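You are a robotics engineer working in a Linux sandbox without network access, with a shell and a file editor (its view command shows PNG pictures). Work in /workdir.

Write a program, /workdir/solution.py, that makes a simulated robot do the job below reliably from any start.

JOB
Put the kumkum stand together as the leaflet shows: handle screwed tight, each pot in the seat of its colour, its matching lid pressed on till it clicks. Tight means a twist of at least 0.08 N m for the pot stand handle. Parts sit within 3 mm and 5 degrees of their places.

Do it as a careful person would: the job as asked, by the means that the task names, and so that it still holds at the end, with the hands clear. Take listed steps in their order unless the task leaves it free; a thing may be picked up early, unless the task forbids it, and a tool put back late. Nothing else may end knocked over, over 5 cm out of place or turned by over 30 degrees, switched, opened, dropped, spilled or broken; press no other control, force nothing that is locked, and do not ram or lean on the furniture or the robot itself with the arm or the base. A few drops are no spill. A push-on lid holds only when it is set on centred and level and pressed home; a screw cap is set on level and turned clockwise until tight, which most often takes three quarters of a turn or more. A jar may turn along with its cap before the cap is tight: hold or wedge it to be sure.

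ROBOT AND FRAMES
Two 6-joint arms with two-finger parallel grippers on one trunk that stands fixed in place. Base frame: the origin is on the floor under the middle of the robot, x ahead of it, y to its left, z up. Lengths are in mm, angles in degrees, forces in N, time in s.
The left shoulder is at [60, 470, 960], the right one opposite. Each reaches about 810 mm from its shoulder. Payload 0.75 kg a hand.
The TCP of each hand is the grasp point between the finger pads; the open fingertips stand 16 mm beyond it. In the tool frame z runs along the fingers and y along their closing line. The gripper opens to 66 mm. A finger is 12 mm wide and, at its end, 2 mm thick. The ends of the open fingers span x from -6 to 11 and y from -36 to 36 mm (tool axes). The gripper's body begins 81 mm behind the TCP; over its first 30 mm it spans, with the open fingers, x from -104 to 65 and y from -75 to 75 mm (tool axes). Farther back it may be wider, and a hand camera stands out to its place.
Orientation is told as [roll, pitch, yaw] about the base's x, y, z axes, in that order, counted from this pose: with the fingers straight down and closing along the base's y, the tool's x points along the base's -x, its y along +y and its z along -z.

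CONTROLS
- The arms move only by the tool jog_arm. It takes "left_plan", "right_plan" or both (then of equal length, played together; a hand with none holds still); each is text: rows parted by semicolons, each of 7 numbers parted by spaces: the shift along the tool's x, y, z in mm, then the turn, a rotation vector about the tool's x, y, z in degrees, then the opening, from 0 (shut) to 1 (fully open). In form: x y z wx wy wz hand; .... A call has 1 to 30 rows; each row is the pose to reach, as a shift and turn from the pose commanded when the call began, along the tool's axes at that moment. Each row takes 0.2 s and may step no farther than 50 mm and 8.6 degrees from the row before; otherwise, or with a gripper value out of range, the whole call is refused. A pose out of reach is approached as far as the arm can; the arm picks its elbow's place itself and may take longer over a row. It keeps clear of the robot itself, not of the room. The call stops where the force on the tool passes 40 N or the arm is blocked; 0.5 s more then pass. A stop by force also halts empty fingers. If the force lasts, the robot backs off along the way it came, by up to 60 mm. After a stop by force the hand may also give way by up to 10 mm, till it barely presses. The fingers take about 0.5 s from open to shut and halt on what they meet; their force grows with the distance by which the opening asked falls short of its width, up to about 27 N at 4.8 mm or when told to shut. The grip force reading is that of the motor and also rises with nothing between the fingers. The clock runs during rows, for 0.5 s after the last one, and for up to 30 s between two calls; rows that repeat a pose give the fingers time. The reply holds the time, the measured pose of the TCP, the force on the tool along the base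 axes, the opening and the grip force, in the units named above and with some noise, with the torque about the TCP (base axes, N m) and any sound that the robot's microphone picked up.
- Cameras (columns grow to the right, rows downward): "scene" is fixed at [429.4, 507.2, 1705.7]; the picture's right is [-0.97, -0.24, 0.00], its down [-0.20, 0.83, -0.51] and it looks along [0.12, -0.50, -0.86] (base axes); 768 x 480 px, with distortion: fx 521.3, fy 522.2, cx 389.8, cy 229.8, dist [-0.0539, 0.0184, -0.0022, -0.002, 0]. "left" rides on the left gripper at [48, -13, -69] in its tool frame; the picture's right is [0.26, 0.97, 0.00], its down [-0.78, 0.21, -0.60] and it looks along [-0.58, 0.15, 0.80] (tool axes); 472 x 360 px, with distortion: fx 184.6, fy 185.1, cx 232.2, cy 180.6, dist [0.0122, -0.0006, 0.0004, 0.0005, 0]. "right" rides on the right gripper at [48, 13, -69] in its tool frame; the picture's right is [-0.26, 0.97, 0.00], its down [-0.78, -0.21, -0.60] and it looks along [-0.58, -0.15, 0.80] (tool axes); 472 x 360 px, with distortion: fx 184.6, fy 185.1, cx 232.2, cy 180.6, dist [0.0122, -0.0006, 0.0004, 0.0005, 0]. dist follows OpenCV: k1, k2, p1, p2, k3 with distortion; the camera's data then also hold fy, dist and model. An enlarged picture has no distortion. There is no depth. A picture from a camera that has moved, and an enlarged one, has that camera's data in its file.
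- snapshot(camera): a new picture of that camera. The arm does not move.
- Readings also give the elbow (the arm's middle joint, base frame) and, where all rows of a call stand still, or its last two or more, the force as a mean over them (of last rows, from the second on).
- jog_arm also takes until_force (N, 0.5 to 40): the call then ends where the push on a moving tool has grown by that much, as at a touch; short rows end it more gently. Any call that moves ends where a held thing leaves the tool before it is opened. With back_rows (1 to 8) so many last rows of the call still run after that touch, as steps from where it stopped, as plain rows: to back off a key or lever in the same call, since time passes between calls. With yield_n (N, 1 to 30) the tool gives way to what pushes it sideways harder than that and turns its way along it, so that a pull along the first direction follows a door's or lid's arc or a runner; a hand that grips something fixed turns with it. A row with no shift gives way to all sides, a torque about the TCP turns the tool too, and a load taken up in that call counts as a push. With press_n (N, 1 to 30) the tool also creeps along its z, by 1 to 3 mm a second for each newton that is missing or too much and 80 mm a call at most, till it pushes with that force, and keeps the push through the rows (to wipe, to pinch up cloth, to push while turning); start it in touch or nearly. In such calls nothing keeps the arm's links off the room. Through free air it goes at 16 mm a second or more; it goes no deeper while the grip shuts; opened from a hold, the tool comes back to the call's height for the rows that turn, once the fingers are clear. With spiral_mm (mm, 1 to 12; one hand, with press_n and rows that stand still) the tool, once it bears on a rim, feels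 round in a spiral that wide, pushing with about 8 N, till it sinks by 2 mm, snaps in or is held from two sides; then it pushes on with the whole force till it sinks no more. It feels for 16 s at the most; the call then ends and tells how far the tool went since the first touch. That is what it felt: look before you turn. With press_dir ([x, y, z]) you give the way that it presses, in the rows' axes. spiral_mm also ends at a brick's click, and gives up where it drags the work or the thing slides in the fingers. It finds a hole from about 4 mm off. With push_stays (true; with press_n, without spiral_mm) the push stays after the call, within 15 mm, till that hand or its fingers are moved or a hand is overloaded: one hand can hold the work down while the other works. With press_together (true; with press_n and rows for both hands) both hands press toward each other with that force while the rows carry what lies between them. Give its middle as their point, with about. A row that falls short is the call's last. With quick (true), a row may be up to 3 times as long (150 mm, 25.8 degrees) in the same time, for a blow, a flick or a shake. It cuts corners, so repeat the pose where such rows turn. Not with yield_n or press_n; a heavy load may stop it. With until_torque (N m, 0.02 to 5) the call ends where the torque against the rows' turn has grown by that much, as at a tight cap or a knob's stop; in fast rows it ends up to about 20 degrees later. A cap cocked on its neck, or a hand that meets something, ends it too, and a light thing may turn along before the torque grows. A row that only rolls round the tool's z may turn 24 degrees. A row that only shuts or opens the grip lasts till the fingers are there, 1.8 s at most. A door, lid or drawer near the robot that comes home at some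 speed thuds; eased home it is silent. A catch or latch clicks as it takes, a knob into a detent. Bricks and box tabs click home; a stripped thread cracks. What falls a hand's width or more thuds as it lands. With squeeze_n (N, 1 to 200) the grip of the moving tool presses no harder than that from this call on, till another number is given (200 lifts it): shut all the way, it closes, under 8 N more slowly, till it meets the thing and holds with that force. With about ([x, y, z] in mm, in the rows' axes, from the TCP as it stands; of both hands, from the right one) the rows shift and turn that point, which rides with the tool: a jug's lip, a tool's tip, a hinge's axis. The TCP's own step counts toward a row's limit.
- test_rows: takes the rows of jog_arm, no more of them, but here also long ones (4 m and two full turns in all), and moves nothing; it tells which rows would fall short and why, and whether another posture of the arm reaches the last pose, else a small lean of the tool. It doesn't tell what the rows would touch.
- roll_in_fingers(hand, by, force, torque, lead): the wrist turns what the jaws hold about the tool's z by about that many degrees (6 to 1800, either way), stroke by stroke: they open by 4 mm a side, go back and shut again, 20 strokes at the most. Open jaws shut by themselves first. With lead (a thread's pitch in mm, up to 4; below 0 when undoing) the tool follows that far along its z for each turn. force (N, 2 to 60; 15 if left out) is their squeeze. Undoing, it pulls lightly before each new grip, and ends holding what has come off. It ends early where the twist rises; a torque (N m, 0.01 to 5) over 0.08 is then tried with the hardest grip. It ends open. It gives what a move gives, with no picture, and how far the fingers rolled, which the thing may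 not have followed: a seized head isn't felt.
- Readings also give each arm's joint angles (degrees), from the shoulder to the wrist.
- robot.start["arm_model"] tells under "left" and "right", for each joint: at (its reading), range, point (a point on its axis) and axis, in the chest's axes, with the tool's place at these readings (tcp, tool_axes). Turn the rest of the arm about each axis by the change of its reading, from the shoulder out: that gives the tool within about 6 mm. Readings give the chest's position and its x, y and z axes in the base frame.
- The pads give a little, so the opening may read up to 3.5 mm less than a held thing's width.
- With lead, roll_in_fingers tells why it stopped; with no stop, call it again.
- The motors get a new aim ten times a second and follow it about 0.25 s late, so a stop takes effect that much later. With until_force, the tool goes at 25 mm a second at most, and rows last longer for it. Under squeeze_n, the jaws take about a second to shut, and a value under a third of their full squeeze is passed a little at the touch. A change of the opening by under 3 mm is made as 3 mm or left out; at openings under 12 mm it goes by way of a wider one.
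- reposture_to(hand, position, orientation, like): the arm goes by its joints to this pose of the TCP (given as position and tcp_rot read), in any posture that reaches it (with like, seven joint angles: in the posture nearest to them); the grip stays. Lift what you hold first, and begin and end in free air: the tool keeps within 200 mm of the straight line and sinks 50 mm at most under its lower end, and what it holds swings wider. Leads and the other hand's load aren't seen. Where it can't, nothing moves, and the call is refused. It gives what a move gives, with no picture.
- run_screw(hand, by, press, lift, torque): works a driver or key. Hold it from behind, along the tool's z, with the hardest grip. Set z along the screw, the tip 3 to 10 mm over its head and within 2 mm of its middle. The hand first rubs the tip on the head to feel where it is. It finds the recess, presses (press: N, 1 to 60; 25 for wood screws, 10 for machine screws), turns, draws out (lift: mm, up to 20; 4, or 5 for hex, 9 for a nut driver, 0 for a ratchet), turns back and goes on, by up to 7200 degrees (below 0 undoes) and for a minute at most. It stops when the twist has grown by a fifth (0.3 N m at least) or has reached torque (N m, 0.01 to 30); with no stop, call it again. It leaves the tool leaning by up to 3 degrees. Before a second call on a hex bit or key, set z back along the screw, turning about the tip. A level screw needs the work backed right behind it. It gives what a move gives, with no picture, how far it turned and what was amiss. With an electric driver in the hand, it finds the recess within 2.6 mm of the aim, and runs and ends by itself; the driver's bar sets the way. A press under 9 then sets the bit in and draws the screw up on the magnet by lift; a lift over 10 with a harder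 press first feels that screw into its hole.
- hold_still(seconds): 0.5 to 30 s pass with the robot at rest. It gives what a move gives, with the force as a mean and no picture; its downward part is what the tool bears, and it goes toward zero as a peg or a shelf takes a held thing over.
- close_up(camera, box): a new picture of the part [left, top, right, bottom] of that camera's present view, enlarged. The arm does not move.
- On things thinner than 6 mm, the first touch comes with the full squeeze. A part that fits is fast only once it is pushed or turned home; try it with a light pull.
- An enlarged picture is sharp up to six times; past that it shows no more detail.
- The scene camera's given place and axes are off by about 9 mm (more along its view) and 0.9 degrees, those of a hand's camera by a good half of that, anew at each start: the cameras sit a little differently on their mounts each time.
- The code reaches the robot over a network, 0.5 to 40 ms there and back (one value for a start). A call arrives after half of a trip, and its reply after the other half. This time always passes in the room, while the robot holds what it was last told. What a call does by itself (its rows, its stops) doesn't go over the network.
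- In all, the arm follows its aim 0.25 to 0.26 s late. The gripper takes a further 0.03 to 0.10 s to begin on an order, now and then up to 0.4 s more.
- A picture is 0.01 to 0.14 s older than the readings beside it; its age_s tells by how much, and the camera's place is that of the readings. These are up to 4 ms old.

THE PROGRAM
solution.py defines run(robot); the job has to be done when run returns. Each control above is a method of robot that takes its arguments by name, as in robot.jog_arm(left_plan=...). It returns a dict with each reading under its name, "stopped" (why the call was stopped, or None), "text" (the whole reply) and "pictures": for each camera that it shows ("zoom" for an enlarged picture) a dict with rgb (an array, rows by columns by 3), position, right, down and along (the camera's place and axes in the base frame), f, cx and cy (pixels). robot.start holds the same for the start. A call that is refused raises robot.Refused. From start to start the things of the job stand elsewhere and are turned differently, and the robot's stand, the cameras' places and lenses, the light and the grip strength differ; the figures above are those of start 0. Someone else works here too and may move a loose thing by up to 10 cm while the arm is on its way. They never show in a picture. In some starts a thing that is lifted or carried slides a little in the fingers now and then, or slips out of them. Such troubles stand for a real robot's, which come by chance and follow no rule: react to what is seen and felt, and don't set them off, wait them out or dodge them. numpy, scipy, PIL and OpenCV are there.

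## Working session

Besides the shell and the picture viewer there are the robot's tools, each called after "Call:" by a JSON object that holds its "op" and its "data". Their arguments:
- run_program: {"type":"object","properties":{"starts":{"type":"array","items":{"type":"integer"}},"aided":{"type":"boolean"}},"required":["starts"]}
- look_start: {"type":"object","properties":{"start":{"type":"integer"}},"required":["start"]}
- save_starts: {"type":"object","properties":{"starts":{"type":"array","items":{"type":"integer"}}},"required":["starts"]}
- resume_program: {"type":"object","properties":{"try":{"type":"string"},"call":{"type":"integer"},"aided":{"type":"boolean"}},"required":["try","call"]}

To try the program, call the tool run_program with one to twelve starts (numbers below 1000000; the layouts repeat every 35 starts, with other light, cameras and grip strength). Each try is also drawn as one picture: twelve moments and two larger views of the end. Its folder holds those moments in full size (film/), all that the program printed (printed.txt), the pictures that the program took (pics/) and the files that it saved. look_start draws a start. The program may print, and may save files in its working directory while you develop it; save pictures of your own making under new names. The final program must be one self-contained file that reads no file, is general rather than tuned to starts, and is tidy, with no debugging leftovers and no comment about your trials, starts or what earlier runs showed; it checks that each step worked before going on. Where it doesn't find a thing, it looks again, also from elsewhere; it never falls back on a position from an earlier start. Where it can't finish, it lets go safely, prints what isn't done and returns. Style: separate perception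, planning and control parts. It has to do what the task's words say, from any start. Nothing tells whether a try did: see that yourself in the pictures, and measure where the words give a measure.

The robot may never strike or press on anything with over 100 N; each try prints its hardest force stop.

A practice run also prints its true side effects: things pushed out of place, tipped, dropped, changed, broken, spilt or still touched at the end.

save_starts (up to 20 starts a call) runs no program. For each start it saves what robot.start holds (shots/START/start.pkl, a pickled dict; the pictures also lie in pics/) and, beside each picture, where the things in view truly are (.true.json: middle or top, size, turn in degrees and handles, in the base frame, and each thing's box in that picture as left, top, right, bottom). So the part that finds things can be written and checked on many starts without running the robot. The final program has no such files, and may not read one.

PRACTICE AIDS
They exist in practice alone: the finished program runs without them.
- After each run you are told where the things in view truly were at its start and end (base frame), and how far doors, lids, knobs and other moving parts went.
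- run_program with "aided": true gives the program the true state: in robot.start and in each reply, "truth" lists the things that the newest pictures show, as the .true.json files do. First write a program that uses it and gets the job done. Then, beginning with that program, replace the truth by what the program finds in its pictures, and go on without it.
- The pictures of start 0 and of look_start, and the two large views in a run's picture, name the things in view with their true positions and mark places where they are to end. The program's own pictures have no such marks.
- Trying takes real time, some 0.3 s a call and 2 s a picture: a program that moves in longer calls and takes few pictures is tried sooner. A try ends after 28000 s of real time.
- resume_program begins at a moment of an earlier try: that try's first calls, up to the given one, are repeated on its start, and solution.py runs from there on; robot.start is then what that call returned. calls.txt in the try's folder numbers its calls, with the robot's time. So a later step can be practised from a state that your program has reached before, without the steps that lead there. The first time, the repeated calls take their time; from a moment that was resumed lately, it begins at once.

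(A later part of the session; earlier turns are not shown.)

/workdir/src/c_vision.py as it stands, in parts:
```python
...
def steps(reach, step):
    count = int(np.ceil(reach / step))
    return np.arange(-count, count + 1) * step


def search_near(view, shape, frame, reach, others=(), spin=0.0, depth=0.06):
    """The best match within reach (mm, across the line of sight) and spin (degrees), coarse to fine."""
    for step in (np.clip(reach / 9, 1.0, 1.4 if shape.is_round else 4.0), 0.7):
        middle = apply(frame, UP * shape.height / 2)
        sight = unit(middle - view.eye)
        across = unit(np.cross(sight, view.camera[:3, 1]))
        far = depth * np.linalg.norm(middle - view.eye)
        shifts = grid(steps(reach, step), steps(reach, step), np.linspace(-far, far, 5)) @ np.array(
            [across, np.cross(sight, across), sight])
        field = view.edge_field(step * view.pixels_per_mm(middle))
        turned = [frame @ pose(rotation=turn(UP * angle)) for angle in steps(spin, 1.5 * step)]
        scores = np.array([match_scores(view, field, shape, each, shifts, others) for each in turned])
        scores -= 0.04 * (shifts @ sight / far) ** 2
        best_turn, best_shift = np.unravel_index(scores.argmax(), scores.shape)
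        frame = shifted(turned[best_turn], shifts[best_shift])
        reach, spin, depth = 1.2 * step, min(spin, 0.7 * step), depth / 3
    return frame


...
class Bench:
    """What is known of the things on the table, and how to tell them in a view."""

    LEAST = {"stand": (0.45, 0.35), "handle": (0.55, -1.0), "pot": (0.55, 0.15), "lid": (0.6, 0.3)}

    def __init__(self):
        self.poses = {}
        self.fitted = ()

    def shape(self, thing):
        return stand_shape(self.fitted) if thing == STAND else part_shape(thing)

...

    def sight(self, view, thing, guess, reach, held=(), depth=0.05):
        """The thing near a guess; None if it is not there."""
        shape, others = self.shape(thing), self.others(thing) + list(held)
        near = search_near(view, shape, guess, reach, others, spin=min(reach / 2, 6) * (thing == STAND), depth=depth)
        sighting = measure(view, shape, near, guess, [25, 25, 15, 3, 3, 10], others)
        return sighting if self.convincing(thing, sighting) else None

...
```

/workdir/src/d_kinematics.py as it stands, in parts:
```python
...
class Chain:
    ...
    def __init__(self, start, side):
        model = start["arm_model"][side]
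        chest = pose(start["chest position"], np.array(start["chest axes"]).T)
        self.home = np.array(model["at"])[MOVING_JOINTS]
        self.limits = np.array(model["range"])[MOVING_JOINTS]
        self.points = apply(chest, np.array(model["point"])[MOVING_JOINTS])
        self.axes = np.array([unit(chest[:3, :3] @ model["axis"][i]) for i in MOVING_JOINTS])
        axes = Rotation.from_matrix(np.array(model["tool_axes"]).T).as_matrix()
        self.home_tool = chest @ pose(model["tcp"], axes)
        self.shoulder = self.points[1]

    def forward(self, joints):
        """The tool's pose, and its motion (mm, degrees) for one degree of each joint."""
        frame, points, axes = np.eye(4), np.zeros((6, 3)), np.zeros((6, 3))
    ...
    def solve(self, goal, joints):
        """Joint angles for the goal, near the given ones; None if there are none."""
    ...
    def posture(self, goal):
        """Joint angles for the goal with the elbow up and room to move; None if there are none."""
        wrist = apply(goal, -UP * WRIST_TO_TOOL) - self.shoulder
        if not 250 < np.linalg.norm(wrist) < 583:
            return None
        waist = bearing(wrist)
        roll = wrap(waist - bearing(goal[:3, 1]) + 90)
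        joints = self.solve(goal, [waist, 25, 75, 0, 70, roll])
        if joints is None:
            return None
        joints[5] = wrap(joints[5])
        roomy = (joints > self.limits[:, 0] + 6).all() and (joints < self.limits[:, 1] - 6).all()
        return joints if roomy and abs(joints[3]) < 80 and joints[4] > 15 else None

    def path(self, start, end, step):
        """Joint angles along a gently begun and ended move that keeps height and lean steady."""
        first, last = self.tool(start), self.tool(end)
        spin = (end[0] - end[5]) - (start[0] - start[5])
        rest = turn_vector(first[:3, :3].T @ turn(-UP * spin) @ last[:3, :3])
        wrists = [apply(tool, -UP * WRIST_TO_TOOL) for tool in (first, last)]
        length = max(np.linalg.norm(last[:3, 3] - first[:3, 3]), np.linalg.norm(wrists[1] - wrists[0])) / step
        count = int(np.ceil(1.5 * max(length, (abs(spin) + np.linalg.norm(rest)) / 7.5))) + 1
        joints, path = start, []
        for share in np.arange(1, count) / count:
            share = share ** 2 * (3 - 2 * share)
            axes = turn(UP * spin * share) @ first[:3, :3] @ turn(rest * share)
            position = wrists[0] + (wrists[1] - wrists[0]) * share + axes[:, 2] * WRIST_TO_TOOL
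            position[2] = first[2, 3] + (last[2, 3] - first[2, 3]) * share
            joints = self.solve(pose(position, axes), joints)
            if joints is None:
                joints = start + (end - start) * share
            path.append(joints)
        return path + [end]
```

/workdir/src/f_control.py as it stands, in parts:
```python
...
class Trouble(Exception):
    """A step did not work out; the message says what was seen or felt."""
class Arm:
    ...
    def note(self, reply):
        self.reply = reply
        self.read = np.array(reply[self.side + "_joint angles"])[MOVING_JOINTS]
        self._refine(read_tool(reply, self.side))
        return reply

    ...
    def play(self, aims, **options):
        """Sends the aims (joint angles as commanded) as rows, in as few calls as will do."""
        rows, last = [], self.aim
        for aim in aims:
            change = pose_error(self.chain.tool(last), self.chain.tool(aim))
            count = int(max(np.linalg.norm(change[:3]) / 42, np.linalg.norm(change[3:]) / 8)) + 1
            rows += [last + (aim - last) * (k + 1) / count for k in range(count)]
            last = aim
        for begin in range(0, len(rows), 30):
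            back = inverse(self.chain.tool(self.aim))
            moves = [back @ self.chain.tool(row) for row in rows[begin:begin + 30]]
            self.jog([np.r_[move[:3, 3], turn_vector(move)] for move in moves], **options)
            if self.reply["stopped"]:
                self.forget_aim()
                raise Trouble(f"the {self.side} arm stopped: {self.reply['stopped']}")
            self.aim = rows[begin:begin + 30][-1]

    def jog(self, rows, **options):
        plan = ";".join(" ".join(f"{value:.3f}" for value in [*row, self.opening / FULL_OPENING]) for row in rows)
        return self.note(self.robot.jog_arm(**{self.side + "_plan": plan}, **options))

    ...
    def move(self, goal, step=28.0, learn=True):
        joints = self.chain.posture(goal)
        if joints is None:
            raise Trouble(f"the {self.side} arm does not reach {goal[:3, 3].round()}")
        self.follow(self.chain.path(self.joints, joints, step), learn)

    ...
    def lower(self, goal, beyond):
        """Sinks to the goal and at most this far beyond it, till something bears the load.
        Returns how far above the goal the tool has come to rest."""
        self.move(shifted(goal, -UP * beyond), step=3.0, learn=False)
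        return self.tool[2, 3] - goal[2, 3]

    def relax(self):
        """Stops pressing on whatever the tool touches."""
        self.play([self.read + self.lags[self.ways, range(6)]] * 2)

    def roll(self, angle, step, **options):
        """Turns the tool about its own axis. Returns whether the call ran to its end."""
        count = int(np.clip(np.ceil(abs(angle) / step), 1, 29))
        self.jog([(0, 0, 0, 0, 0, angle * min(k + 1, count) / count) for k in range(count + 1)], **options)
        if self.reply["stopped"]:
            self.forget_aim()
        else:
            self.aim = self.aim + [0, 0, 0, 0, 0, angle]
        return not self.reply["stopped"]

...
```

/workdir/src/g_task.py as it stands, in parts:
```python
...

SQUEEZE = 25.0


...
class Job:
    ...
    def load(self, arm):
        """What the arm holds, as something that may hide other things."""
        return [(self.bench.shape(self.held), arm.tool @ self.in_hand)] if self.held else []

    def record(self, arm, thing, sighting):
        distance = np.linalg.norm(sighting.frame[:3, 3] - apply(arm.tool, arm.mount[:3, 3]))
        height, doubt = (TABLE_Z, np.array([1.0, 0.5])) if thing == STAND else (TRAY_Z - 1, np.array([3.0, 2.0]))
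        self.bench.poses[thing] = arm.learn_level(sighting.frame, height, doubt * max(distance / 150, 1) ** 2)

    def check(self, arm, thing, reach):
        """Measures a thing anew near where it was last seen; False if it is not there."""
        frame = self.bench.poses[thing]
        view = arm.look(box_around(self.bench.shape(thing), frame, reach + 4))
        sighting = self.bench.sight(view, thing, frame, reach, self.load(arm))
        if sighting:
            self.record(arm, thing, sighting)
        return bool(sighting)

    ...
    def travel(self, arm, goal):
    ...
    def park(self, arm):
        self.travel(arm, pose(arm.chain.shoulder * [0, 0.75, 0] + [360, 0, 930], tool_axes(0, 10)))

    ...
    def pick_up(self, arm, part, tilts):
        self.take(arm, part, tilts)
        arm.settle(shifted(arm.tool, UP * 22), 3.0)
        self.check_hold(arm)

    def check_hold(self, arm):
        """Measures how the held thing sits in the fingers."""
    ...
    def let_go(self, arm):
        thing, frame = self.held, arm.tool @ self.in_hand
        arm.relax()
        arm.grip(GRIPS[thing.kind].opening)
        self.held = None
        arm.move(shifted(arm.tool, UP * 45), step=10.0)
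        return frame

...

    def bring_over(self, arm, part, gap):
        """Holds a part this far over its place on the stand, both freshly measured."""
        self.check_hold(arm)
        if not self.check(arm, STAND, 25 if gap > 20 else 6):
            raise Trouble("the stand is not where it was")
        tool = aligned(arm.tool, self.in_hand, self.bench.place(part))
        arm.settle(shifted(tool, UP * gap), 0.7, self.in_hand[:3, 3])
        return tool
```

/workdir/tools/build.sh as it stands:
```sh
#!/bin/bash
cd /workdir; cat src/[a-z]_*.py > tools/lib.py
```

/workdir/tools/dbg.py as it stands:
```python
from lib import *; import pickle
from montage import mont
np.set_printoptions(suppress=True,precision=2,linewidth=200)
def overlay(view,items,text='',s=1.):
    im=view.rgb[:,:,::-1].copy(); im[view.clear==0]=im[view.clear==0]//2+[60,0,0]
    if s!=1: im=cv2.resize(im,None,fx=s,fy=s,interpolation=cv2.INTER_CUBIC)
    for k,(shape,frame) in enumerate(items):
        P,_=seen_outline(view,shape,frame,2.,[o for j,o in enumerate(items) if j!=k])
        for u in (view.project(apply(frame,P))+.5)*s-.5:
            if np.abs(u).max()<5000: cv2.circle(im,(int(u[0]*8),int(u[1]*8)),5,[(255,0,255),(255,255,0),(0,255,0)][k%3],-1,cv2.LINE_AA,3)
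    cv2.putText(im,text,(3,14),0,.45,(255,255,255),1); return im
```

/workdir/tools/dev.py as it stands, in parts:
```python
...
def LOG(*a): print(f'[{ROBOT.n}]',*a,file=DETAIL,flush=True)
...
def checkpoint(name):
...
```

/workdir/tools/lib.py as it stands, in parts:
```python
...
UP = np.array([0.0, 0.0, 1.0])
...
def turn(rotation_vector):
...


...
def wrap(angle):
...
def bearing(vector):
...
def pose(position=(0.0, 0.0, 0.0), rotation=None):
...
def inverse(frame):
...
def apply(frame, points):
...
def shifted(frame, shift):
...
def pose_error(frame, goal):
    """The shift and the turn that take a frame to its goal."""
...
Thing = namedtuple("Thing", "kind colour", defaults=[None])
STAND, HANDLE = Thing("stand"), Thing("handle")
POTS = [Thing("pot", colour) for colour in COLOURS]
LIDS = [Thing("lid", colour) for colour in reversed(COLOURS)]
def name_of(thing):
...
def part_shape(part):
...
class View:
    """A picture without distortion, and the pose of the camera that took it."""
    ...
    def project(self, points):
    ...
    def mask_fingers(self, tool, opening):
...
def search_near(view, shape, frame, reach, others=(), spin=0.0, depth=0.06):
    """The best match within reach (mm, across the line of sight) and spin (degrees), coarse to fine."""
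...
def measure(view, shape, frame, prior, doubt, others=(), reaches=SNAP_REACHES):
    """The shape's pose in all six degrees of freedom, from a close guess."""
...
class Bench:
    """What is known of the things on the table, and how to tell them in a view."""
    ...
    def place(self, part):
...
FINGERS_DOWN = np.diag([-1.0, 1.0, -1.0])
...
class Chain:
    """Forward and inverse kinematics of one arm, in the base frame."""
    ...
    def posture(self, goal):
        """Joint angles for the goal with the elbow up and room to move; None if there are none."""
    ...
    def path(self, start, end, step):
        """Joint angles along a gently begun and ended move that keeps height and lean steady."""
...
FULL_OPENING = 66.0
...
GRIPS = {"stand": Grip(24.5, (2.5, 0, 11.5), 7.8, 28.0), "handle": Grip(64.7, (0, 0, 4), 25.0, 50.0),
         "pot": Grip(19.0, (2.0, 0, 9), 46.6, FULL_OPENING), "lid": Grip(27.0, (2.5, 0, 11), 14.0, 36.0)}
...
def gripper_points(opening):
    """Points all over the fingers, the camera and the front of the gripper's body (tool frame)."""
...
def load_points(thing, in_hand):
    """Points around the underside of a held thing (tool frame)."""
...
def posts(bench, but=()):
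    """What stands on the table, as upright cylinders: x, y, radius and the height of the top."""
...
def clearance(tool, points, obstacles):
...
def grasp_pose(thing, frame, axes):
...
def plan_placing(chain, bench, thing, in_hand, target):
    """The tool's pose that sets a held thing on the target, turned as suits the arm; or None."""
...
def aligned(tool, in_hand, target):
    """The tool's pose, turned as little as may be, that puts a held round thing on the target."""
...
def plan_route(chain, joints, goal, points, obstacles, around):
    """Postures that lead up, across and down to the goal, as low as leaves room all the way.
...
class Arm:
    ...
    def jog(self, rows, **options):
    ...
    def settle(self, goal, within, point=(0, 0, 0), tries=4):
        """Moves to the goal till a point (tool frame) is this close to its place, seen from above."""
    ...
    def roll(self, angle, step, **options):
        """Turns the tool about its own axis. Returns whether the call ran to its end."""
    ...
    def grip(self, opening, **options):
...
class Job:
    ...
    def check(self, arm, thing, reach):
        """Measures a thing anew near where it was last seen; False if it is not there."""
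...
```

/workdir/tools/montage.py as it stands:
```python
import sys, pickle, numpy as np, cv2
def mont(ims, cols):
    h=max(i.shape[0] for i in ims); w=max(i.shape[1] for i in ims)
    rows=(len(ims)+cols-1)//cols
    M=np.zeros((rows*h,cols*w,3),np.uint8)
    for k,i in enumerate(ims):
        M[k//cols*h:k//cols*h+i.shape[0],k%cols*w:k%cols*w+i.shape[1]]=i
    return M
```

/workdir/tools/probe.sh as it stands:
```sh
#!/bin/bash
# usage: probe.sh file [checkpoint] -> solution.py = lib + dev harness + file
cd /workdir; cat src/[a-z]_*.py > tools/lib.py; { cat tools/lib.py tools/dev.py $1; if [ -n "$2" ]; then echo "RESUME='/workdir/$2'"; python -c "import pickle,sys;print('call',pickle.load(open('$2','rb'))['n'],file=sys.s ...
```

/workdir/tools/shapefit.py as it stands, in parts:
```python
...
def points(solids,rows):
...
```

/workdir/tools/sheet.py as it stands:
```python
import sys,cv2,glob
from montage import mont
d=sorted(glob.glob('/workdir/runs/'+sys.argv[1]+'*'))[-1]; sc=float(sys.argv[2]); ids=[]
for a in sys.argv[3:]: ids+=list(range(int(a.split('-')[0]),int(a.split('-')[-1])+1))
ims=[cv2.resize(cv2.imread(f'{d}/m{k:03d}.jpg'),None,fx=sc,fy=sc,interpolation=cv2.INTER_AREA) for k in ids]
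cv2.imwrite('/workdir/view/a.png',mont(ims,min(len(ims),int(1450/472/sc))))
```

View /workdir/view/a.png

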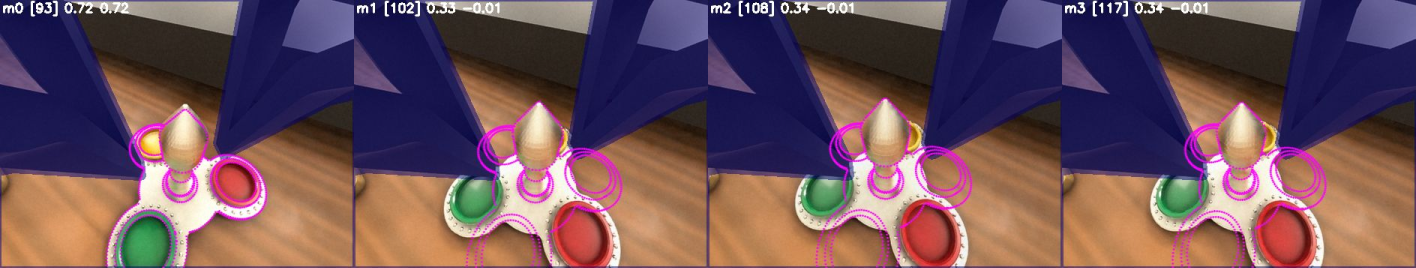

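```bash
cd /workdir; cat > tools/p3.py <<'E'
def probe(j):
    L,R=j.left,j.right
    np.set_printoptions(precision=2)
    j.bench.poses[STAND]=j.bench.poses[STAND]@pose(rotation=turn(-UP*50)); j.bench.fitted=(HANDLE,); j.held=None
    R.grip(50); R.roll(-100-R.read[5],22)
    def yaw(): 
        ok=j.check(R,STAND,12); return ok,round(bearing(j.bench.poses[STAND][:3,0]),1),j.bench.poses[STAND][:2,3]
    print(yaw()); t=aligned(R.tool,inverse(grasp_pose(HANDLE,np.eye(4),FINGERS_DOWN)),j.bench.place(HANDLE)); R.settle(t,.8); R.grip(0,squeeze_n=25)
    checkpoint('grip'); T=R.tool; c=R.reply['clock']
    def show(tag):
        d=R.reply; print(tag,round(d['clock']-c,1),pose_error(T,R.tool),d['right_ft_force'],d.get('right_mean force'),d['right_torque'],d['stopped'],[l for l in d['text'].split('\n') if not l.startswith(('left','right','chest','clock'))])
    R.jog(np.zeros((5,6)),press_n=12); show('p5')
    R.jog(np.zeros((3,6))); show('after')
    R.jog(np.zeros((25,6)),press_n=12); show('p25')
    for k in range(8):
        R.jog([(0,0,0,0,0,min(1.*i,10)) for i in range(1,14)],press_n=12); show(k); 
        if k%2: print(yaw())
E
tools/probe.sh tools/p3.py runs/018_start4/ck_stop3.pkl
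```

```text
call 114
```

Call:
{"op": "resume_program", "data": {"try": "018_start4", "call": 114}}

```text
start 4: the program ran to its end; ended at 246 s after 23 calls; force stops 0; side effects: pot handle is still touched; picture: runs/019_start4/film.png
truly, at the start (base frame, mm): three-seat pot stand middle [491.0, -26.0, 754.0], turned -89.0 degrees; red powder pot middle [420.0, 237.0, 762.0], turned -85.0 degrees; yellow powder pot middle [498.0, 244.0, 762.0], turned -85.0 degrees; green powder pot middle [428.0, 148.0, 762.0], turned -85.0 degrees; pot stand handle middle [507.0, -291.0, 791.0], turned -97.0 degrees; red pot lid middle [430.0, -281.0, 763.0], turned -97.0 degrees; yellow pot lid middle [441.0, -192.0, 763.0], turned -97.0 degrees; green pot lid middle [518.0, -201.0, 763.0], turned -97.0 degrees; pot lid tray middle [473.0, -241.0, 748.0], turned -97.0 degrees; powder pot tray middle [462.0, 196.0, 746.0], turned -85.0 degrees; kumkum stand leaflet middle [722.0, -7.0, 873.0], turned -86.0 degrees
truly, at the end (base frame, mm): three-seat pot stand middle [324.0, -5.0, 754.0], turned -140.0 degrees; red powder pot middle [420.0, 237.0, 762.0], turned -85.0 degrees; yellow powder pot middle [498.0, 244.0, 762.0], turned -85.0 degrees; green powder pot middle [428.0, 148.0, 762.0], turned -85.0 degrees; pot stand handle middle [315.0, 5.0, 803.0], turned -109.0 degrees; red pot lid middle [429.0, -281.0, 763.0], turned -97.0 degrees; yellow pot lid middle [440.0, -192.0, 763.0], turned -97.0 degrees; green pot lid middle [517.0, -202.0, 763.0], turned -97.0 degrees; powder pot tray middle [462.0, 196.0, 746.0], turned -85.0 degrees; pot lid tray middle [472.0, -241.0, 748.0], turned -97.0 degrees; kumkum stand leaflet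 middle [722.0, -7.0, 873.0], turned -86.0 degrees
(True, np.float64(-52.0), array([315.2 ,   4.36]))
p5 1.5 [ 0.2   0.21 -0.11  0.25 -0.19  0.01] [-3.1, -6.1, 12.7] [-1.5, -2.63, 12.43] [0.06, -0.01, -0.01] None []
after 2.6 [ 0.1   0.21 -0.11  0.25 -0.19  0.01] [-2.6, -6.1, 11.9] [-3.39, -6.15, 12.23] [0.04, 0.04, -0.02] None []
p25 8.2 [ 0.2   0.21 -0.11  0.35 -0.22  0.01] [-3.0, -5.3, 14.4] [-2.74, -5.54, 13.23] [-0.19, 0.16, -0.04] None []
0 11.3 [ 0.11  0.12 -0.21  0.32 -0.48 -8.89] [-2.5, -5.0, 13.4] [-2.17, -4.63, 13.13] [-0.15, 0.12, 0.12] None []
1 14.4 [  0.21   0.21  -0.4    0.36  -0.56 -17.89] [-4.3, -9.2, 14.2] [-4.06, -8.65, 13.44] [-0.24, 0.07, 0.27] None []
(True, np.float64(-52.2), array([314.44,   3.83]))
2 18.5 [  0.44   0.04  -1.86   0.47  -0.49 -28.18] [-5.2, -10.2, 13.5] [-4.28, -9.27, 12.96] [-0.14, -0.01, 0.18] None []
3 21.6 [  0.05   0.04  -3.15   0.41  -0.6  -38.08] [-4.7, -10.8, 13.9] [-4.95, -10.45, 13.28] [0.04, 0.08, 0.27] None []
(True, np.float64(-52.2), array([313.93,   4.27]))
4 25.6 [ -0.29   0.61  -4.75   0.53  -0.38 -48.18] [-4.2, -8.2, 15.9] [-3.93, -8.33, 13.46] [-0.21, 0.01, 0.31] None []
5 28.7 [ -0.6    1.51  -6.16   0.73  -0.41 -58.57] [-1.4, -4.4, 15.7] [-1.89, -4.53, 14.99] [-0.24, -0.01, 0.21] None []
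(True, np.float64(-52.3), array([314.25,   4.93]))
6 32.7 [ -0.55   2.95  -8.91   1.28  -0.61 -67.07] [-0.4, -2.0, 15.5] [-2.34, -4.86, 15.34] [-0.27, 0.01, 0.4] None []
7 35.8 [ -0.15   3.95 -10.42   1.65  -0.52 -77.87] [-3.2, -6.2, 12.5] [-3.48, -6.03, 12.8] [-0.03, 0.01, 0.23] None []
(True, np.float64(-52.6), array([314.09,   5.56]))
real 45
```

```bash
cd /workdir; python - <<'E'
s=open('src/c_vision.py').read()
s=s.replace("held=(), depth=0.05):","held=(), depth=0.05, spin=6.0):").replace("spin=min(reach / 2, 6) * (thing == STAND)","spin=spin * (thing == STAND)")
s=s.replace("for angle in steps(spin, 1.5 * step)]","for angle in steps(spin, max(1.5 * step, spin / 40))]")
s=s.replace("reach, spin, depth = 1.2 * step, min(spin, 0.7 * step), depth / 3","reach, spin, depth = 1.2 * step, min(spin, max(0.7 * step, spin / 70)), depth / 3")
open('src/c_vision.py','w').write(s)
s=open('src/f_control.py').read()
s=s.replace('''    def roll(self''','''    def press(self, force, rows=6):
        """Pushes along the fingers with this force; the push lasts till it is eased."""
        return self.jog(np.zeros((rows, 6)), press_n=force)

    def ease(self):
        self.press(1, rows=10)
        self.aim = self.read + self.lags[self.ways, range(6)]

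    def twist(self):
        """The torque against a clockwise turn of the tool."""
        return -np.dot(self.reply[self.side + "_torque"], self.tool[:3, 2])

    def roll(self''')
open('src/f_control.py','w').write(s)
s=open('src/g_task.py').read()
s=s.replace("def check(self, arm, thing, reach):","def check(self, arm, thing, reach, spin=None):").replace("frame, reach, self.load(arm))\n        if sighting:\n            self.record(arm, thing, sighting)\n        return bool","frame, reach, self.load(arm), spin=spin or min(reach / 2, 6))\n        if sighting:\n            self.record(arm, thing, sighting)\n        return bool")
s+='''
    def offer(self, arm, part, depth):
        """Sets the held part into its place, which it enters this far before it is home.
        Returns how far above its place it has come to rest."""
        tool = plan_placing(arm.chain, self.bench, part, self.in_hand, self.bench.place(part))
        if tool is None:
            raise Trouble(f"{name_of(part)} cannot be brought to its place")
        self.travel(arm, shifted(tool, UP * (depth + 24)))
        self.bring_over(arm, part, depth + 10, 25)
        tool = self.bring_over(arm, part, depth + 3, 6)
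        arm.settle(shifted(tool, UP * (depth + 1.5)), 0.7, self.in_hand[:3, 3])
        arm.lower(tool, 2 - depth)
        return arm.lower(tool, 4)

    def grip_handle(self, arm, roll):
        """Takes the handle on the stand anew, with the wrist turned back. Returns how far the
        stand has turned since it was last seen."""
        arm.relax()
        arm.grip(GRIPS["handle"].opening)
        arm.roll(roll - arm.read[5], 22)
        before = bearing(self.bench.poses[STAND][:3, 0])
        if not (self.check(arm, STAND, 8) or self.check(arm, STAND, 6, spin=180)):
            raise Trouble("the stand is not where it was")
        in_hand = inverse(grasp_pose(HANDLE, np.eye(4), FINGERS_DOWN))
        tool = aligned(arm.tool, in_hand, self.bench.place(HANDLE))
        arm.settle(shifted(tool, UP * 2), 0.8)
        arm.grip(0.0, squeeze_n=SQUEEZE)
        return wrap(before - bearing(self.bench.poses[STAND][:3, 0]))

    def tighten(self, arm):
        """Presses the stand to the table and turns the handle till the twist is firmly there."""
        arm.press(9)
        twists = []
        for turned in range(0, 80, 4):
            arm.roll(4, 1, press_n=9 if turned < 40 else 14)
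            twists.append(arm.twist())
            if twists[-1] > TIGHT:
                twists.append(np.mean([arm.note(self.robot.hold_still(seconds=0.5)) and arm.twist() for _ in range(3)]))
                if twists[-1] > TIGHT:
                    break
        arm.roll(-1.0, 1)
        arm.ease()
        LOG('twists',np.round(twists,2).tolist())
        return twists[-1] > TIGHT

    def screw_handle(self, arm):
        self.held, self.bench.fitted = None, (HANDLE,)
        for _ in range(9):
            arm.move(shifted(arm.tool, -UP * 14), learn=False)
            resisted = not arm.roll(160 - arm.read[5], 14, until_torque=0.05)
            dragged = abs(self.grip_handle(arm, -160)) > 8
            LOG('stroke',resisted,dragged,bearing(self.bench.poses[STAND][:3,0]))
            if resisted or dragged:
                askew = (bearing(self.bench.poses[STAND][:3, 0]) + 12) % 120 - 12
                if askew > 12:
                    arm.roll(askew, 8)
                    self.grip_handle(arm, -160)
                if self.tighten(arm):
                    break
        arm.grip(FULL_OPENING)
        arm.move(shifted(arm.tool, UP * 45), step=10.0)
        self.check(arm, STAND, 8)
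'''
s=s.replace("def bring_over(self, arm, part, gap):","def bring_over(self, arm, part, gap, reach):").replace("25 if gap > 20 else 6","reach").replace("SQUEEZE = 25.0","SQUEEZE = 25.0\nTIGHT = 0.14")
open('src/g_task.py','w').write(s)
E
cat > tools/p3.py <<'E'
def probe(j):
    L,R=j.left,j.right
    j.screw_handle(R); LOG('lags',R.lags.round(2).tolist()); j.park(R); checkpoint('screwed')
    j.bench.poses[POTS[1]]=pose([503,240,745])
    for p in POTS:
        j.pick_up(L,p,range(0,50,4)); LOG('rest',j.offer(L,p,7.4)); f=j.let_go(L); j.bench.fitted+=(p,); j.check(L,STAND,8); LOG(pose_error(j.bench.place(p),f))
    j.park(L); checkpoint('pots')
E
sed -i 's/"pot": (0.55, 0.15)/"pot": (0.4, 0.15)/' src/c_vision.py
tools/probe.sh tools/p3.py runs/016_start4/ck_on.pkl
```

```text
call 88
```

Call:
{"op": "resume_program", "data": {"try": "016_start4", "call": 88}}

```text
start 4: the program ran to its end; ended at 316 s after 99 calls; force stops 0; side effects: yellow pot is still touched; picture: runs/020_start4/film.png
truly, at the start (base frame, mm): three-seat pot stand middle [491.0, -26.0, 754.0], turned -89.0 degrees; red powder pot middle [420.0, 237.0, 762.0], turned -85.0 degrees; yellow powder pot middle [498.0, 244.0, 762.0], turned -85.0 degrees; green powder pot middle [428.0, 148.0, 762.0], turned -85.0 degrees; pot stand handle middle [507.0, -291.0, 791.0], turned -97.0 degrees; red pot lid middle [430.0, -281.0, 763.0], turned -97.0 degrees; yellow pot lid middle [441.0, -192.0, 763.0], turned -97.0 degrees; green pot lid middle [518.0, -201.0, 763.0], turned -97.0 degrees; pot lid tray middle [473.0, -241.0, 748.0], turned -97.0 degrees; powder pot tray middle [462.0, 196.0, 746.0], turned -85.0 degrees; kumkum stand leaflet middle [722.0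, -7.0, 873.0], turned -86.0 degrees
truly, at the end (base frame, mm): three-seat pot stand middle [327.0, 8.0, 754.0], turned -89.0 degrees; red powder pot middle [286.0, 53.0, 768.0], turned -105.0 degrees; yellow powder pot middle [336.0, 17.0, 895.0], turned 67.0 degrees; green powder pot middle [428.0, 148.0, 762.0], turned -85.0 degrees; pot stand handle middle [313.0, 8.0, 803.0], turned -43.0 degrees; red pot lid middle [429.0, -281.0, 763.0], turned -97.0 degrees; yellow pot lid middle [440.0, -192.0, 763.0], turned -97.0 degrees; green pot lid middle [517.0, -202.0, 763.0], turned -97.0 degrees; pot lid tray middle [472.0, -241.0, 748.0], turned -97.0 degrees; powder pot tray middle [462.0, 196.0, 746.0], turned -85.0 degrees; kumkum stand leaflet middle [722.0, -7.0, 873.0], turned -86.0 degrees
np.r_[move[:3, 3], turn_vector(move)] for move in moves], **options)
    ~~~~~~~~^^^^^^^^^^^^^^^^^^^^^^^^^^^^^^^^^^^^^^^^^^^^^^^^^^^^^^^^^^^^^^^^^^^^^^
  File "solution.py", line 965, in jog
    return self.note(self.robot.jog_arm(**{self.side + "_plan": plan}, **options))
                     ~~~~~~~~~~~~~~~~~~^^^^^^^^^^^^^^^^^^^^^^^^^^^^^^^^^^^^^^^^^^
  File "solution.py", line 1306, in g
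    s.n+=1; d=f(**kw); s.last=d
              ~^^^^^^
           ~~~~~~~~~~~~^^
Refused: row 1 steps farther than a row can; nothing moved

real 129
```

```bash
cd /workdir; cut -c1-130 $(ls -d runs/* | tail -1)/detail.txt | grep -v "> \|settle"
```

```text
[92]   grip 50.0 0.1
[94] m0 stand s0.72 p0.72 l1300 at [315.7   6.8 740. ] d [ 0.8 -2.1 -0.2 -0.3 -0.1 -0.2]
[98]   grip 23.9 22.8
[98] stroke False False -1.3031260378330756
[102]   grip 50.0 0.0
[104] m1 stand s0.74 p0.71 l1256 at [314.9   7.1 740.1] d [-0.2 -0.3  0.1  0.1 -0.2  0.1]
[108]   grip 23.9 22.3
[108] stroke False False -1.1716341511358932
[112]   grip 50.0 0.1
[114] m2 stand s0.75 p0.73 l1254 at [314.2   7.4 740.6] d [-0.1  0.1  0.5  0.1 -0.2  0.1]
[117]   grip 23.9 22.4
[117] stroke False False -1.0438846880741672
[119] !! stopped stopped in row 22 (right hand): the torque grew by the amount asked; the commanded pose is now the measured one
[121]   grip 50.0 0.0
[123] m3 stand s0.78 p0.72 l1364 at [313.3   6.1 740. ] d [-0.1 -1.3 -0.3  0.   0.3 -0.4]
[128]   grip 23.9 23.0
[128] stroke True False -1.472960942890813
[135] twists [0.14, 0.15]
[136]   grip 65.9 0.1
[138] m4 stand s0.81 p0.85 l1532 at [312.8   5.8 739.9] d [-0.5 -0.3 -0.1 -0.   0.   0.3]
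[138] lags [[-0.08, -1.56, -0.5, -0.11, -0.34, 0.91], [0.16, 0.33, 0.26, 0.13, -0.18, 1.17]]
[142] checkpoint screwed
[144]   grip 65.9 0.0
[145] m5 red r23 s0.84 p0.96 l409 at [426.2 237.9 747.1] d [ 3.9 -0.8  4.6  0.4  0.3  3.3]
[147] m6 red r23 s0.92 p0.95 l408 at [424.3 233.2 744.9] d [-0.4 -0.8  0.1 -0.  -0.   4. ]
[148]   grip 65.9 0.1
[151]   grip 45.8 22.3
[153] m7 red r23 s0.95 p0.94 l284 at [ 3.   0.6 27.7] d [ 0.1  0.2 -0.7  0.1  0.1  0. ]
[156] m8 red r23 s0.92 p0.94 l284 at [ 3.1  0.6 27.7] d [ 0.1 -0.1 -0.   0.1  0.1  0. ]
[157] m9 stand s0.59 p0.56 l844 at [313.6   2.6 738.6] d [ 0.8 -3.3 -1.3  1.7 -0.3  0.7]
[160] m10 red r23 s0.92 p0.89 l286 at [ 3.1  0.6 27.7] d [ 0.   0.1 -0.  -0.1  0.1  0.1]
[161] m11 stand s0.72 p0.60 l922 at [313.1  -2.7 739. ] d [ 0.  -0.1 -0.9 -0.5 -0.8 -0. ]
[165]   lower beyond -5.4 rest 5.4 err [ 0.1 -0.4 -5.4 -0.1  0.1  0.1]
[166]   lower beyond 4 rest 0.4 err [-0.4 -0.  -0.4  0.2  0.  -0.1]
[166] rest 0.42063619430780363
[168]   grip 65.8 0.1
[170] m12 stand s0.77 p0.79 l1750 at [311.2  -3.  739.4] d [ 0.  -0.5 -0.1  0.1  0.1 -0. ]
[170] [  0.8   0.6   0.2  -0.2  -0.3 -10.4]
[174]   grip 65.8 0.1
[175] m13 yellow r23 s0.84 p0.99 l409 at [501.8 230.5 746. ] d [-1.2 -9.5  1.   0.2 -0.5  2.6]
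[177] m14 yellow r23 s0.92 p0.95 l406 at [501.5 230.5 746. ] d [-0.3  0.   0.2 -0.  -0.1  2. ]
[178]   grip 65.8 0.0
[181]   grip 45.6 22.3
[183] m15 yellow r23 s0.96 p0.94 l278 at [ 2.3  0.3 26.8] d [ 1.   0.2  0.   0.2  0.1 -0.1]
```

```bash
cd /workdir/tools; cat > t.py <<'E'
from dbg import *
np.set_printoptions(precision=0)
V=pickle.load(open('../runs/020_start4/views.pkl','rb')); ck=pickle.load(open('../runs/020_start4/ck_screwed.pkl','rb'))
ch=Chain(ck['start'],'left'); v=V[-1]; b=Bench(); b.poses={Thing(*k):f for k,f in v['poses'].items()}; b.fitted=tuple(Thing(*f) for f in v['fitted'])
q=ch.posture(v['tool']); print(q, v['tool'][:3,3]); p=POTS[1]
t=plan_placing(ch,b,p,v['in_hand'],b.place(p)); print(ch.posture(t),t[:3,3],bearing(t[:3,1])-90)
pts=np.vstack([gripper_points(46),load_points(p,v['in_hand'])]); t0=time.time()
S=plan_route(ch,q,shifted(t,UP*31),pts,posts(b),b.poses[STAND][:3,3]); print(np.array(S),[ch.tool(s)[:3,3] for s in S],time.time()-t0)
print(np.array(ch.path(S[0],S[1],28))[::4]); print(clearance(shifted(t,UP*31),pts,posts(b)),posts(b))
E
sed -i 's/^from lib import \*; import pickle/from lib import *; import pickle, time/' dbg.py; python t.py
```

```text
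[29. 42. 78. -0. 60.  1.] [504. 229. 792.]
[ 67.  55.  55.  -0.  69. 135.] [285. -48. 777.] 68.15933010851282
[[ 29.  33.  71.  -0.  76.   1.]
 [ 67.  48.  45.  -0.  87. 135.]] [array([504., 229., 905.]), array([285., -48., 905.])] 1.5438511371612549
[[  29.   33.   71.   -0.   76.    1.]
 [  29.   33.   71.   -0.   76.   -4.]
 [  31.   33.   72.   -0.   76.  -16.]
 [  34.   32.   73.   -0.   75.  -32.]
 [  38.   32.   74.   -1.   75.  -52.]
 [  42.   32.   73.   -1.   75.  -74.]
 [  46.   33.   72.   -1.   75.  -98.]
 [  51.   34.   70.   -1.   76. -123.]
 [  55.   36.   66.   -1.   77. -148.]
 [  59.   38.   62.   -1.   79. -171.]
 [  62.   41.   57.   -0.   81. -192.]
 [  64.   44.   52.   -0.   84. -208.]
 [  66.   46.   47.   -0.   86. -220.]
 [  66.   48.   45.   -0.   87. -225.]]
17.13121807967708 [[   0.    0.    0.    0.]
 [ 427.  146.   23.  775.]
 [ 539. -194.   23.  777.]
 [ 457. -181.   23.  779.]
 [ 439. -275.   23.  779.]
 [ 311.   -3.   84.  758.]
 [ 311.   -3.   12.  848.]
 [ 284.   43.   23.  785.]]
```

```bash
cd /workdir; python - <<'E'
s=open('src/d_kinematics.py').read()
s=s.replace('''        self.shoulder = self.points[1]
''','''        self.shoulder = self.points[1]
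        self.waist_sign = np.sign(self.axes[0] @ UP)
        self.roll_sign = np.sign(self.axes[5] @ self.home_tool[:3, 2])
''')
s=s.replace('''        waist = bearing(wrist)
        roll = wrap(waist - bearing(goal[:3, 1]) + 90)
        joints = self.solve(goal, [waist, 25, 75, 0, 70, roll])''','''        roll = wrap(bearing(wrist) - bearing(goal[:3, 1]) + 90)
        joints = self.solve(goal, [self.waist_sign * bearing(wrist), 25, 75, 0, 70, self.roll_sign * roll])''')
s=s.replace('''        spin = (end[0] - end[5]) - (start[0] - start[5])
''','''        spin = self.waist_sign * (end[0] - start[0]) - self.roll_sign * (end[5] - start[5])
        spin += wrap(bearing(last[:3, 1]) - bearing(first[:3, 1]) - spin)
''')
open('src/d_kinematics.py','w').write(s)
s=open('src/f_control.py').read()
a=s.index("        rows, last = [], self.aim"); b=s.index("        for begin in range")
s=s[:a]+'''        rows = [row for last, aim in zip([self.aim] + aims, aims) for row in self._rows_between(last, aim)]
'''+s[b:]
s=s.replace('''    def jog(self''','''    def _rows_between(self, last, aim):
        change = pose_error(self.chain.tool(last), self.chain.tool(aim))
        if np.linalg.norm(change[:3]) < 46 and np.linalg.norm(change[3:]) < 8.2:
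            return [aim]
        return self._rows_between(last, (last + aim) / 2) + self._rows_between((last + aim) / 2, aim)

    def jog(self''')
s=s.replace("[0, 0, 0, 0, 0, angle]\n","[0, 0, 0, 0, 0, angle * self.chain.roll_sign]\n")
open('src/f_control.py','w').write(s)
E
sed -i 's/TIGHT = 0.14/TIGHT = 0.16/' src/g_task.py
cd tools; ./build.sh; python t.py | head -7; cd ..
cat > tools/p3.py <<'E'
def probe(j):
    L,R=j.left,j.right
    j.bench.poses[POTS[1]]=pose([503,240,745])
    for p in POTS:
        j.pick_up(L,p,range(0,50,4)); LOG('rest',j.offer(L,p,7.4)); f=j.let_go(L); j.bench.fitted+=(p,); j.check(L,STAND,8); LOG(pose_error(j.bench.place(p),f))
    j.park(L); checkpoint('pots')
    p=LIDS[0]; j.pick_up(R,p,range(8,50,4)); LOG('rest',j.offer(R,p,5.6)); checkpoint('lid')
    T=R.tool
    for f in(3,6,9,12,15,18,22,26,30):
        d=R.press(f); LOG('press',f,pose_error(T,R.tool),d['right_mean force'])
    R.ease(); LOG('ease',pose_error(T,R.tool),R.reply['right_mean force']); j.check_hold(R); j.check(R,STAND,6); LOG(pose_error(j.bench.place(p),R.tool@j.in_hand)); j.let_go(R)
E
tools/probe.sh tools/p3.py runs/020_start4/ck_screwed.pkl
```

```text
[29. 42. 78. -0. 60.  1.] [504. 229. 792.]
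[ 67.  55.  55.  -0.  69. 135.] [285. -48. 777.] 68.15933010851282
[[ 29.  33.  71.  -0.  76.   1.]
 [ 67.  48.  45.  -0.  87. 135.]] [array([504., 229., 905.]), array([285., -48., 905.])] 0.6734230518341064
[[ 29.  33.  71.  -0.  76.   2.]
 [ 34.  32.  73.   0.  75.  20.]
 [ 44.  32.  73.   0.  75.  54.]call 142
```

Call:
{"op": "resume_program", "data": {"try": "020_start4", "call": 142}}

```text
start 4: the program ran to its end; ended at 426 s after 127 calls; force stops 0; side effects: green pot lid is still touched; picture: runs/021_start4/film.png
truly, at the start (base frame, mm): three-seat pot stand middle [491.0, -26.0, 754.0], turned -89.0 degrees; red powder pot middle [420.0, 237.0, 762.0], turned -85.0 degrees; yellow powder pot middle [498.0, 244.0, 762.0], turned -85.0 degrees; green powder pot middle [428.0, 148.0, 762.0], turned -85.0 degrees; pot stand handle middle [507.0, -291.0, 791.0], turned -97.0 degrees; red pot lid middle [430.0, -281.0, 763.0], turned -97.0 degrees; yellow pot lid middle [441.0, -192.0, 763.0], turned -97.0 degrees; green pot lid middle [518.0, -201.0, 763.0], turned -97.0 degrees; pot lid tray middle [473.0, -241.0, 748.0], turned -97.0 degrees; powder pot tray middle [462.0, 196.0, 746.0], turned -85.0 degrees; kumkum stand leaflet middle [722.0, -7.0, 873.0], turned -86.0 degrees
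truly, at the end (base frame, mm): three-seat pot stand middle [327.0, 8.0, 754.0], turned -89.0 degrees; red powder pot middle [286.0, 53.0, 768.0], turned -111.0 degrees; yellow powder pot middle [288.0, -38.0, 768.0], turned -12.0 degrees; green powder pot middle [366.0, 9.0, 768.0], turned 158.0 degrees; pot stand handle middle [313.0, 8.0, 803.0], turned -43.0 degrees; red pot lid middle [429.0, -281.0, 763.0], turned -97.0 degrees; yellow pot lid middle [440.0, -192.0, 763.0], turned -97.0 degrees; green pot lid middle [361.0, -2.0, 826.0], turned -131.0 degrees; powder pot tray middle [462.0, 196.0, 746.0], turned -85.0 degrees; pot lid tray middle [472.0, -241.0, 748.0], turned -97.0 degrees; kumkum stand leaflet middle [722.0, -7.0, 873.0], turned -86.0 degrees
solution.py", line 1362, in run
    try: probe(make_job(robot))
         ~~~~~^^^^^^^^^^^^^^^^^
  File "solution.py", line 1371, in probe
    p=LIDS[0]; j.pick_up(R,p,range(8,50,4)); LOG('rest',j.offer(R,p,5.6)); checkpoint('lid')
                                                        ~~~~~~~^^^^^^^^^
  File "solution.py", line 1340, in g
    r=f(s,*a,**k)
  File "solution.py", line 1246, in offer
    self.bring_over(arm, part, depth + 10, 25)
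    ~~~~~~~~~~~~~~~^^^^^^^^^^^^^^^^^^^^^^^^^^^
  File "solution.py", line 1340, in g
    r=f(s,*a,**k)
  File "solution.py", line 1234, in bring_over
    raise Trouble("the stand is not where it was")
<run_path>.Trouble: the stand is not where it was

real 134
```

```bash
cd /workdir; cut -c1-130 $(ls -d runs/* | tail -1)/detail.txt | grep -v "> \|settle\|grip\| r23 s0.[89]"
```

```text
[160] m4 stand s0.70 p0.57 l902 at [314.1   2.8 737.6] d [ 1.3 -3.1 -2.3  1.1 -1.1  0.7]
[163] m5 red r23 s0.79 p0.94 l332 at [ 1.9  0.8 38.7] d [ 0.1 -0.2  0.3  0.4  0.3  0.4]
[164] m6 stand s0.72 p0.61 l932 at [310.8  -1.1 739.6] d [-0.2 -0.3  0.2  0.1  0.1 -0. ]
[171]   lower beyond -5.4 rest 5.4 err [ 0.2 -0.3 -5.4 -0.2 -0.1  0. ]
[172]   lower beyond 4 rest 0.2 err [-0.   0.3 -0.2  0.2  0.1  0.1]
[172] rest 0.18188317443286905
[176] m7 stand s0.74 p0.86 l1852 at [310.6  -1.8 739.5] d [ 0.5  0.1 -0.3  0.2 -0.1  0.3]
[176] [  0.2   0.3   0.2  -0.2  -0.  -21.2]
[196] m12 stand s0.68 p0.62 l868 at [309.5  -1.  739.3] d [-0.8  1.3 -0.4 -0.5 -0.8 -0.1]
[202] m14 stand s0.68 p0.57 l924 at [308.1  -0.6 739.4] d [ 0.1 -0.1 -0.1  0.1 -0.  -0. ]
[206]   lower beyond -5.4 rest 4.2 err [ 0.3 -0.5 -4.2 -0.2 -0.  -0. ]
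[207]   lower beyond 4 rest 0.9 err [-0.  -0.  -0.9 -0.1 -0.  -0.1]
[207] rest 0.8635689772071373
[211] m15 stand s0.74 p0.85 l1930 at [307.2  -0.3 739.6] d [ 0.2  0.  -0.1 -0.   0.1  0.1]
[211] [ 0.1 -0.   0.7 -0.4 -0.1 69.8]
[230] m20 stand s0.69 p0.42 l1038 at [305.5  -1.6 740.3] d [-1.3 -1.4  0.6  0.5  0.9 -0. ]
[236] m22 stand s0.68 p0.37 l1088 at [306.  -2. 740.] d [-0.2  0.2 -0.2  0.1  0.1 -0.1]
[244]   lower beyond -5.4 rest 5.3 err [-0.1 -0.2 -5.3 -0.2  0.2 -0.1]
[245]   lower beyond 4 rest 1.0 err [-0.6  0.1 -1.   0.3  0.5 -0.3]
[245] rest 1.0015466427468027
[249] m23 stand s0.70 p0.35 l1760 at [306.6  -2.6 740.2] d [ 0.  -0.1  0.2  0.  -0.4  0.1]
[249] [   0.8   -0.2    1.    -0.4    0.  -120.2]
[252] checkpoint pots
[264] m26 green r23 s0.75 p0.94 l170 at [ 6.8  0.  33.4] d [ 1.1  0.  -3.8 -0.1 -2.2  0.1]
[269] m28 stand s0.48 p-0.00 l460 at [316.2   8.  739.3] d [ 9.6 10.5 -0.7 -0.5  1.5 -6.2]
```

```bash
cd /workdir; grep " m[23] \| m2[4-8] " runs/021_start4/detail.txt | cut -c1-120; cd tools; python sheet.py 021 0.75 3 20 23 24-28
```

```text
[154] m2 red r23 s0.94 p0.93 l336 at [ 1.7  1.1 38.5] d [ 0.2  0.6 10.9  0.   0.3  1.2]
[159] m3 red r23 s0.91 p0.91 l334 at [ 1.8  1.  38.5] d [ 0.1 -0.  -0.   0.1  0.1 -0.5]
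[256] m24 green r23 s0.82 p0.93 l263 at [ 515.6 -201.2  743.2] d [-23.4  -7.1   1.2  -0.9  -0.3   3.9]
[258] m25 green r23 s0.81 p0.95 l289 at [ 517.2 -202.   742.9] d [ 1.5 -0.9 -0.3  0.1 -0.7 -0.2]
[264] m26 green r23 s0.75 p0.94 l170 at [ 6.8  0.  33.4] d [ 1.1  0.  -3.8 -0.1 -2.2  0.1]
[268] m27 green r23 s0.90 p0.91 l172 at [ 7.2  0.2 33.7] d [ 0.4  0.2  0.2 -0.2  1.2  0.1]
[269] m28 stand s0.48 p-0.00 l460 at [316.2   8.  739.3] d [ 9.6 10.5 -0.7 -0.5  1.5 -6.2]
```

View /workdir/view/a.png

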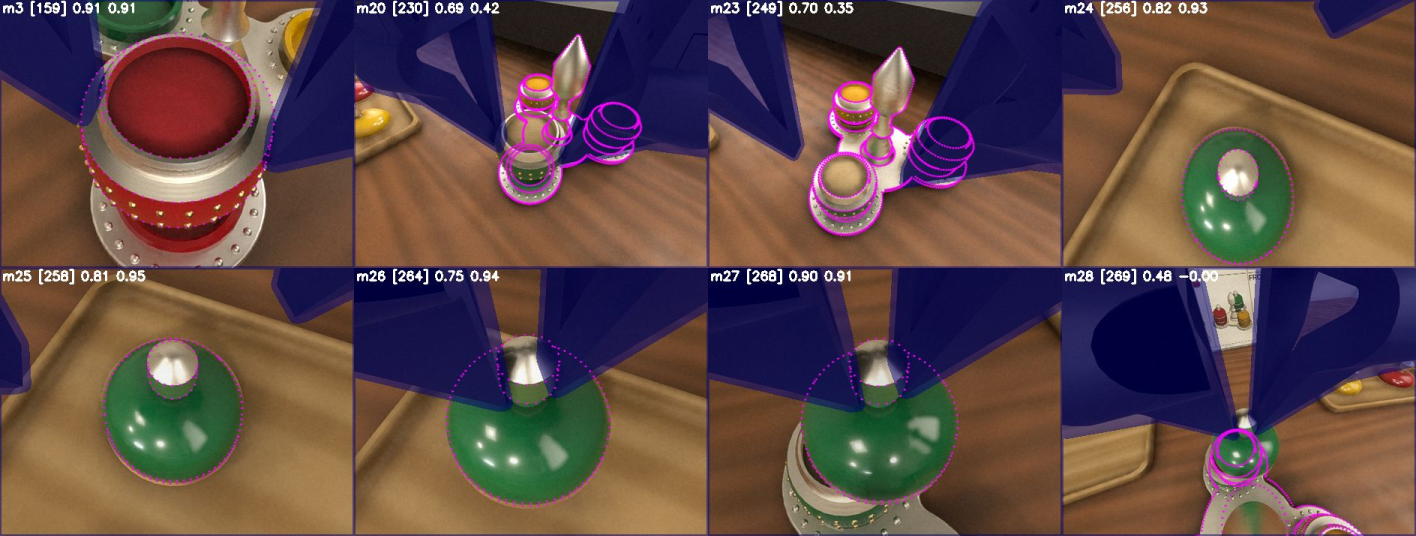

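```bash
cd /workdir/tools; cat > t.py <<'E'
from dbg import *
V=pickle.load(open('../runs/021_start4/views.pkl','rb')); sh=part_shape(LIDS[0]); ims=[]
for v in V[-4:-1]:
    w=View(v['pic'],v['tool']@v['mount']); w.mask_fingers(v['tool'],v['width'])
    g=v['tool']@v['in_hand'] if v['held'] else v['poses']['lid','green']
    m=measure(w,sh,search_near(w,sh,g,6),g,[9,9,9,3,3,3]); print(m.frame[:3,2:].T.ravel(),m.support)
    c=w.project(apply(m.frame,UP*10)).astype(int); s=1.6
    raw=cv2.resize(w.rgb[:,:,::-1],None,fx=s,fy=s,interpolation=cv2.INTER_CUBIC); o=overlay(w,[(sh,m.frame)],s=s)
    x0=int(max(c[0]*s-230,0)); y0=int(max(c[1]*s-240,0))
    ims.append(np.vstack([raw[y0:y0+300,x0:x0+460][::-1,::-1],o[y0:y0+300,x0:x0+460][::-1,::-1]]))
cv2.imwrite('../view/a.png',mont(ims,3))
E
python t.py
```

```text
[  -0.     -0.      1.    517.26 -202.03  742.93] 0.8107586
[  -0.04   -0.03    1.    518.35 -202.53  768.91] 0.7256491
[  0.02  -0.02   1.   359.59  -2.1  808.63] 0.92231256
```

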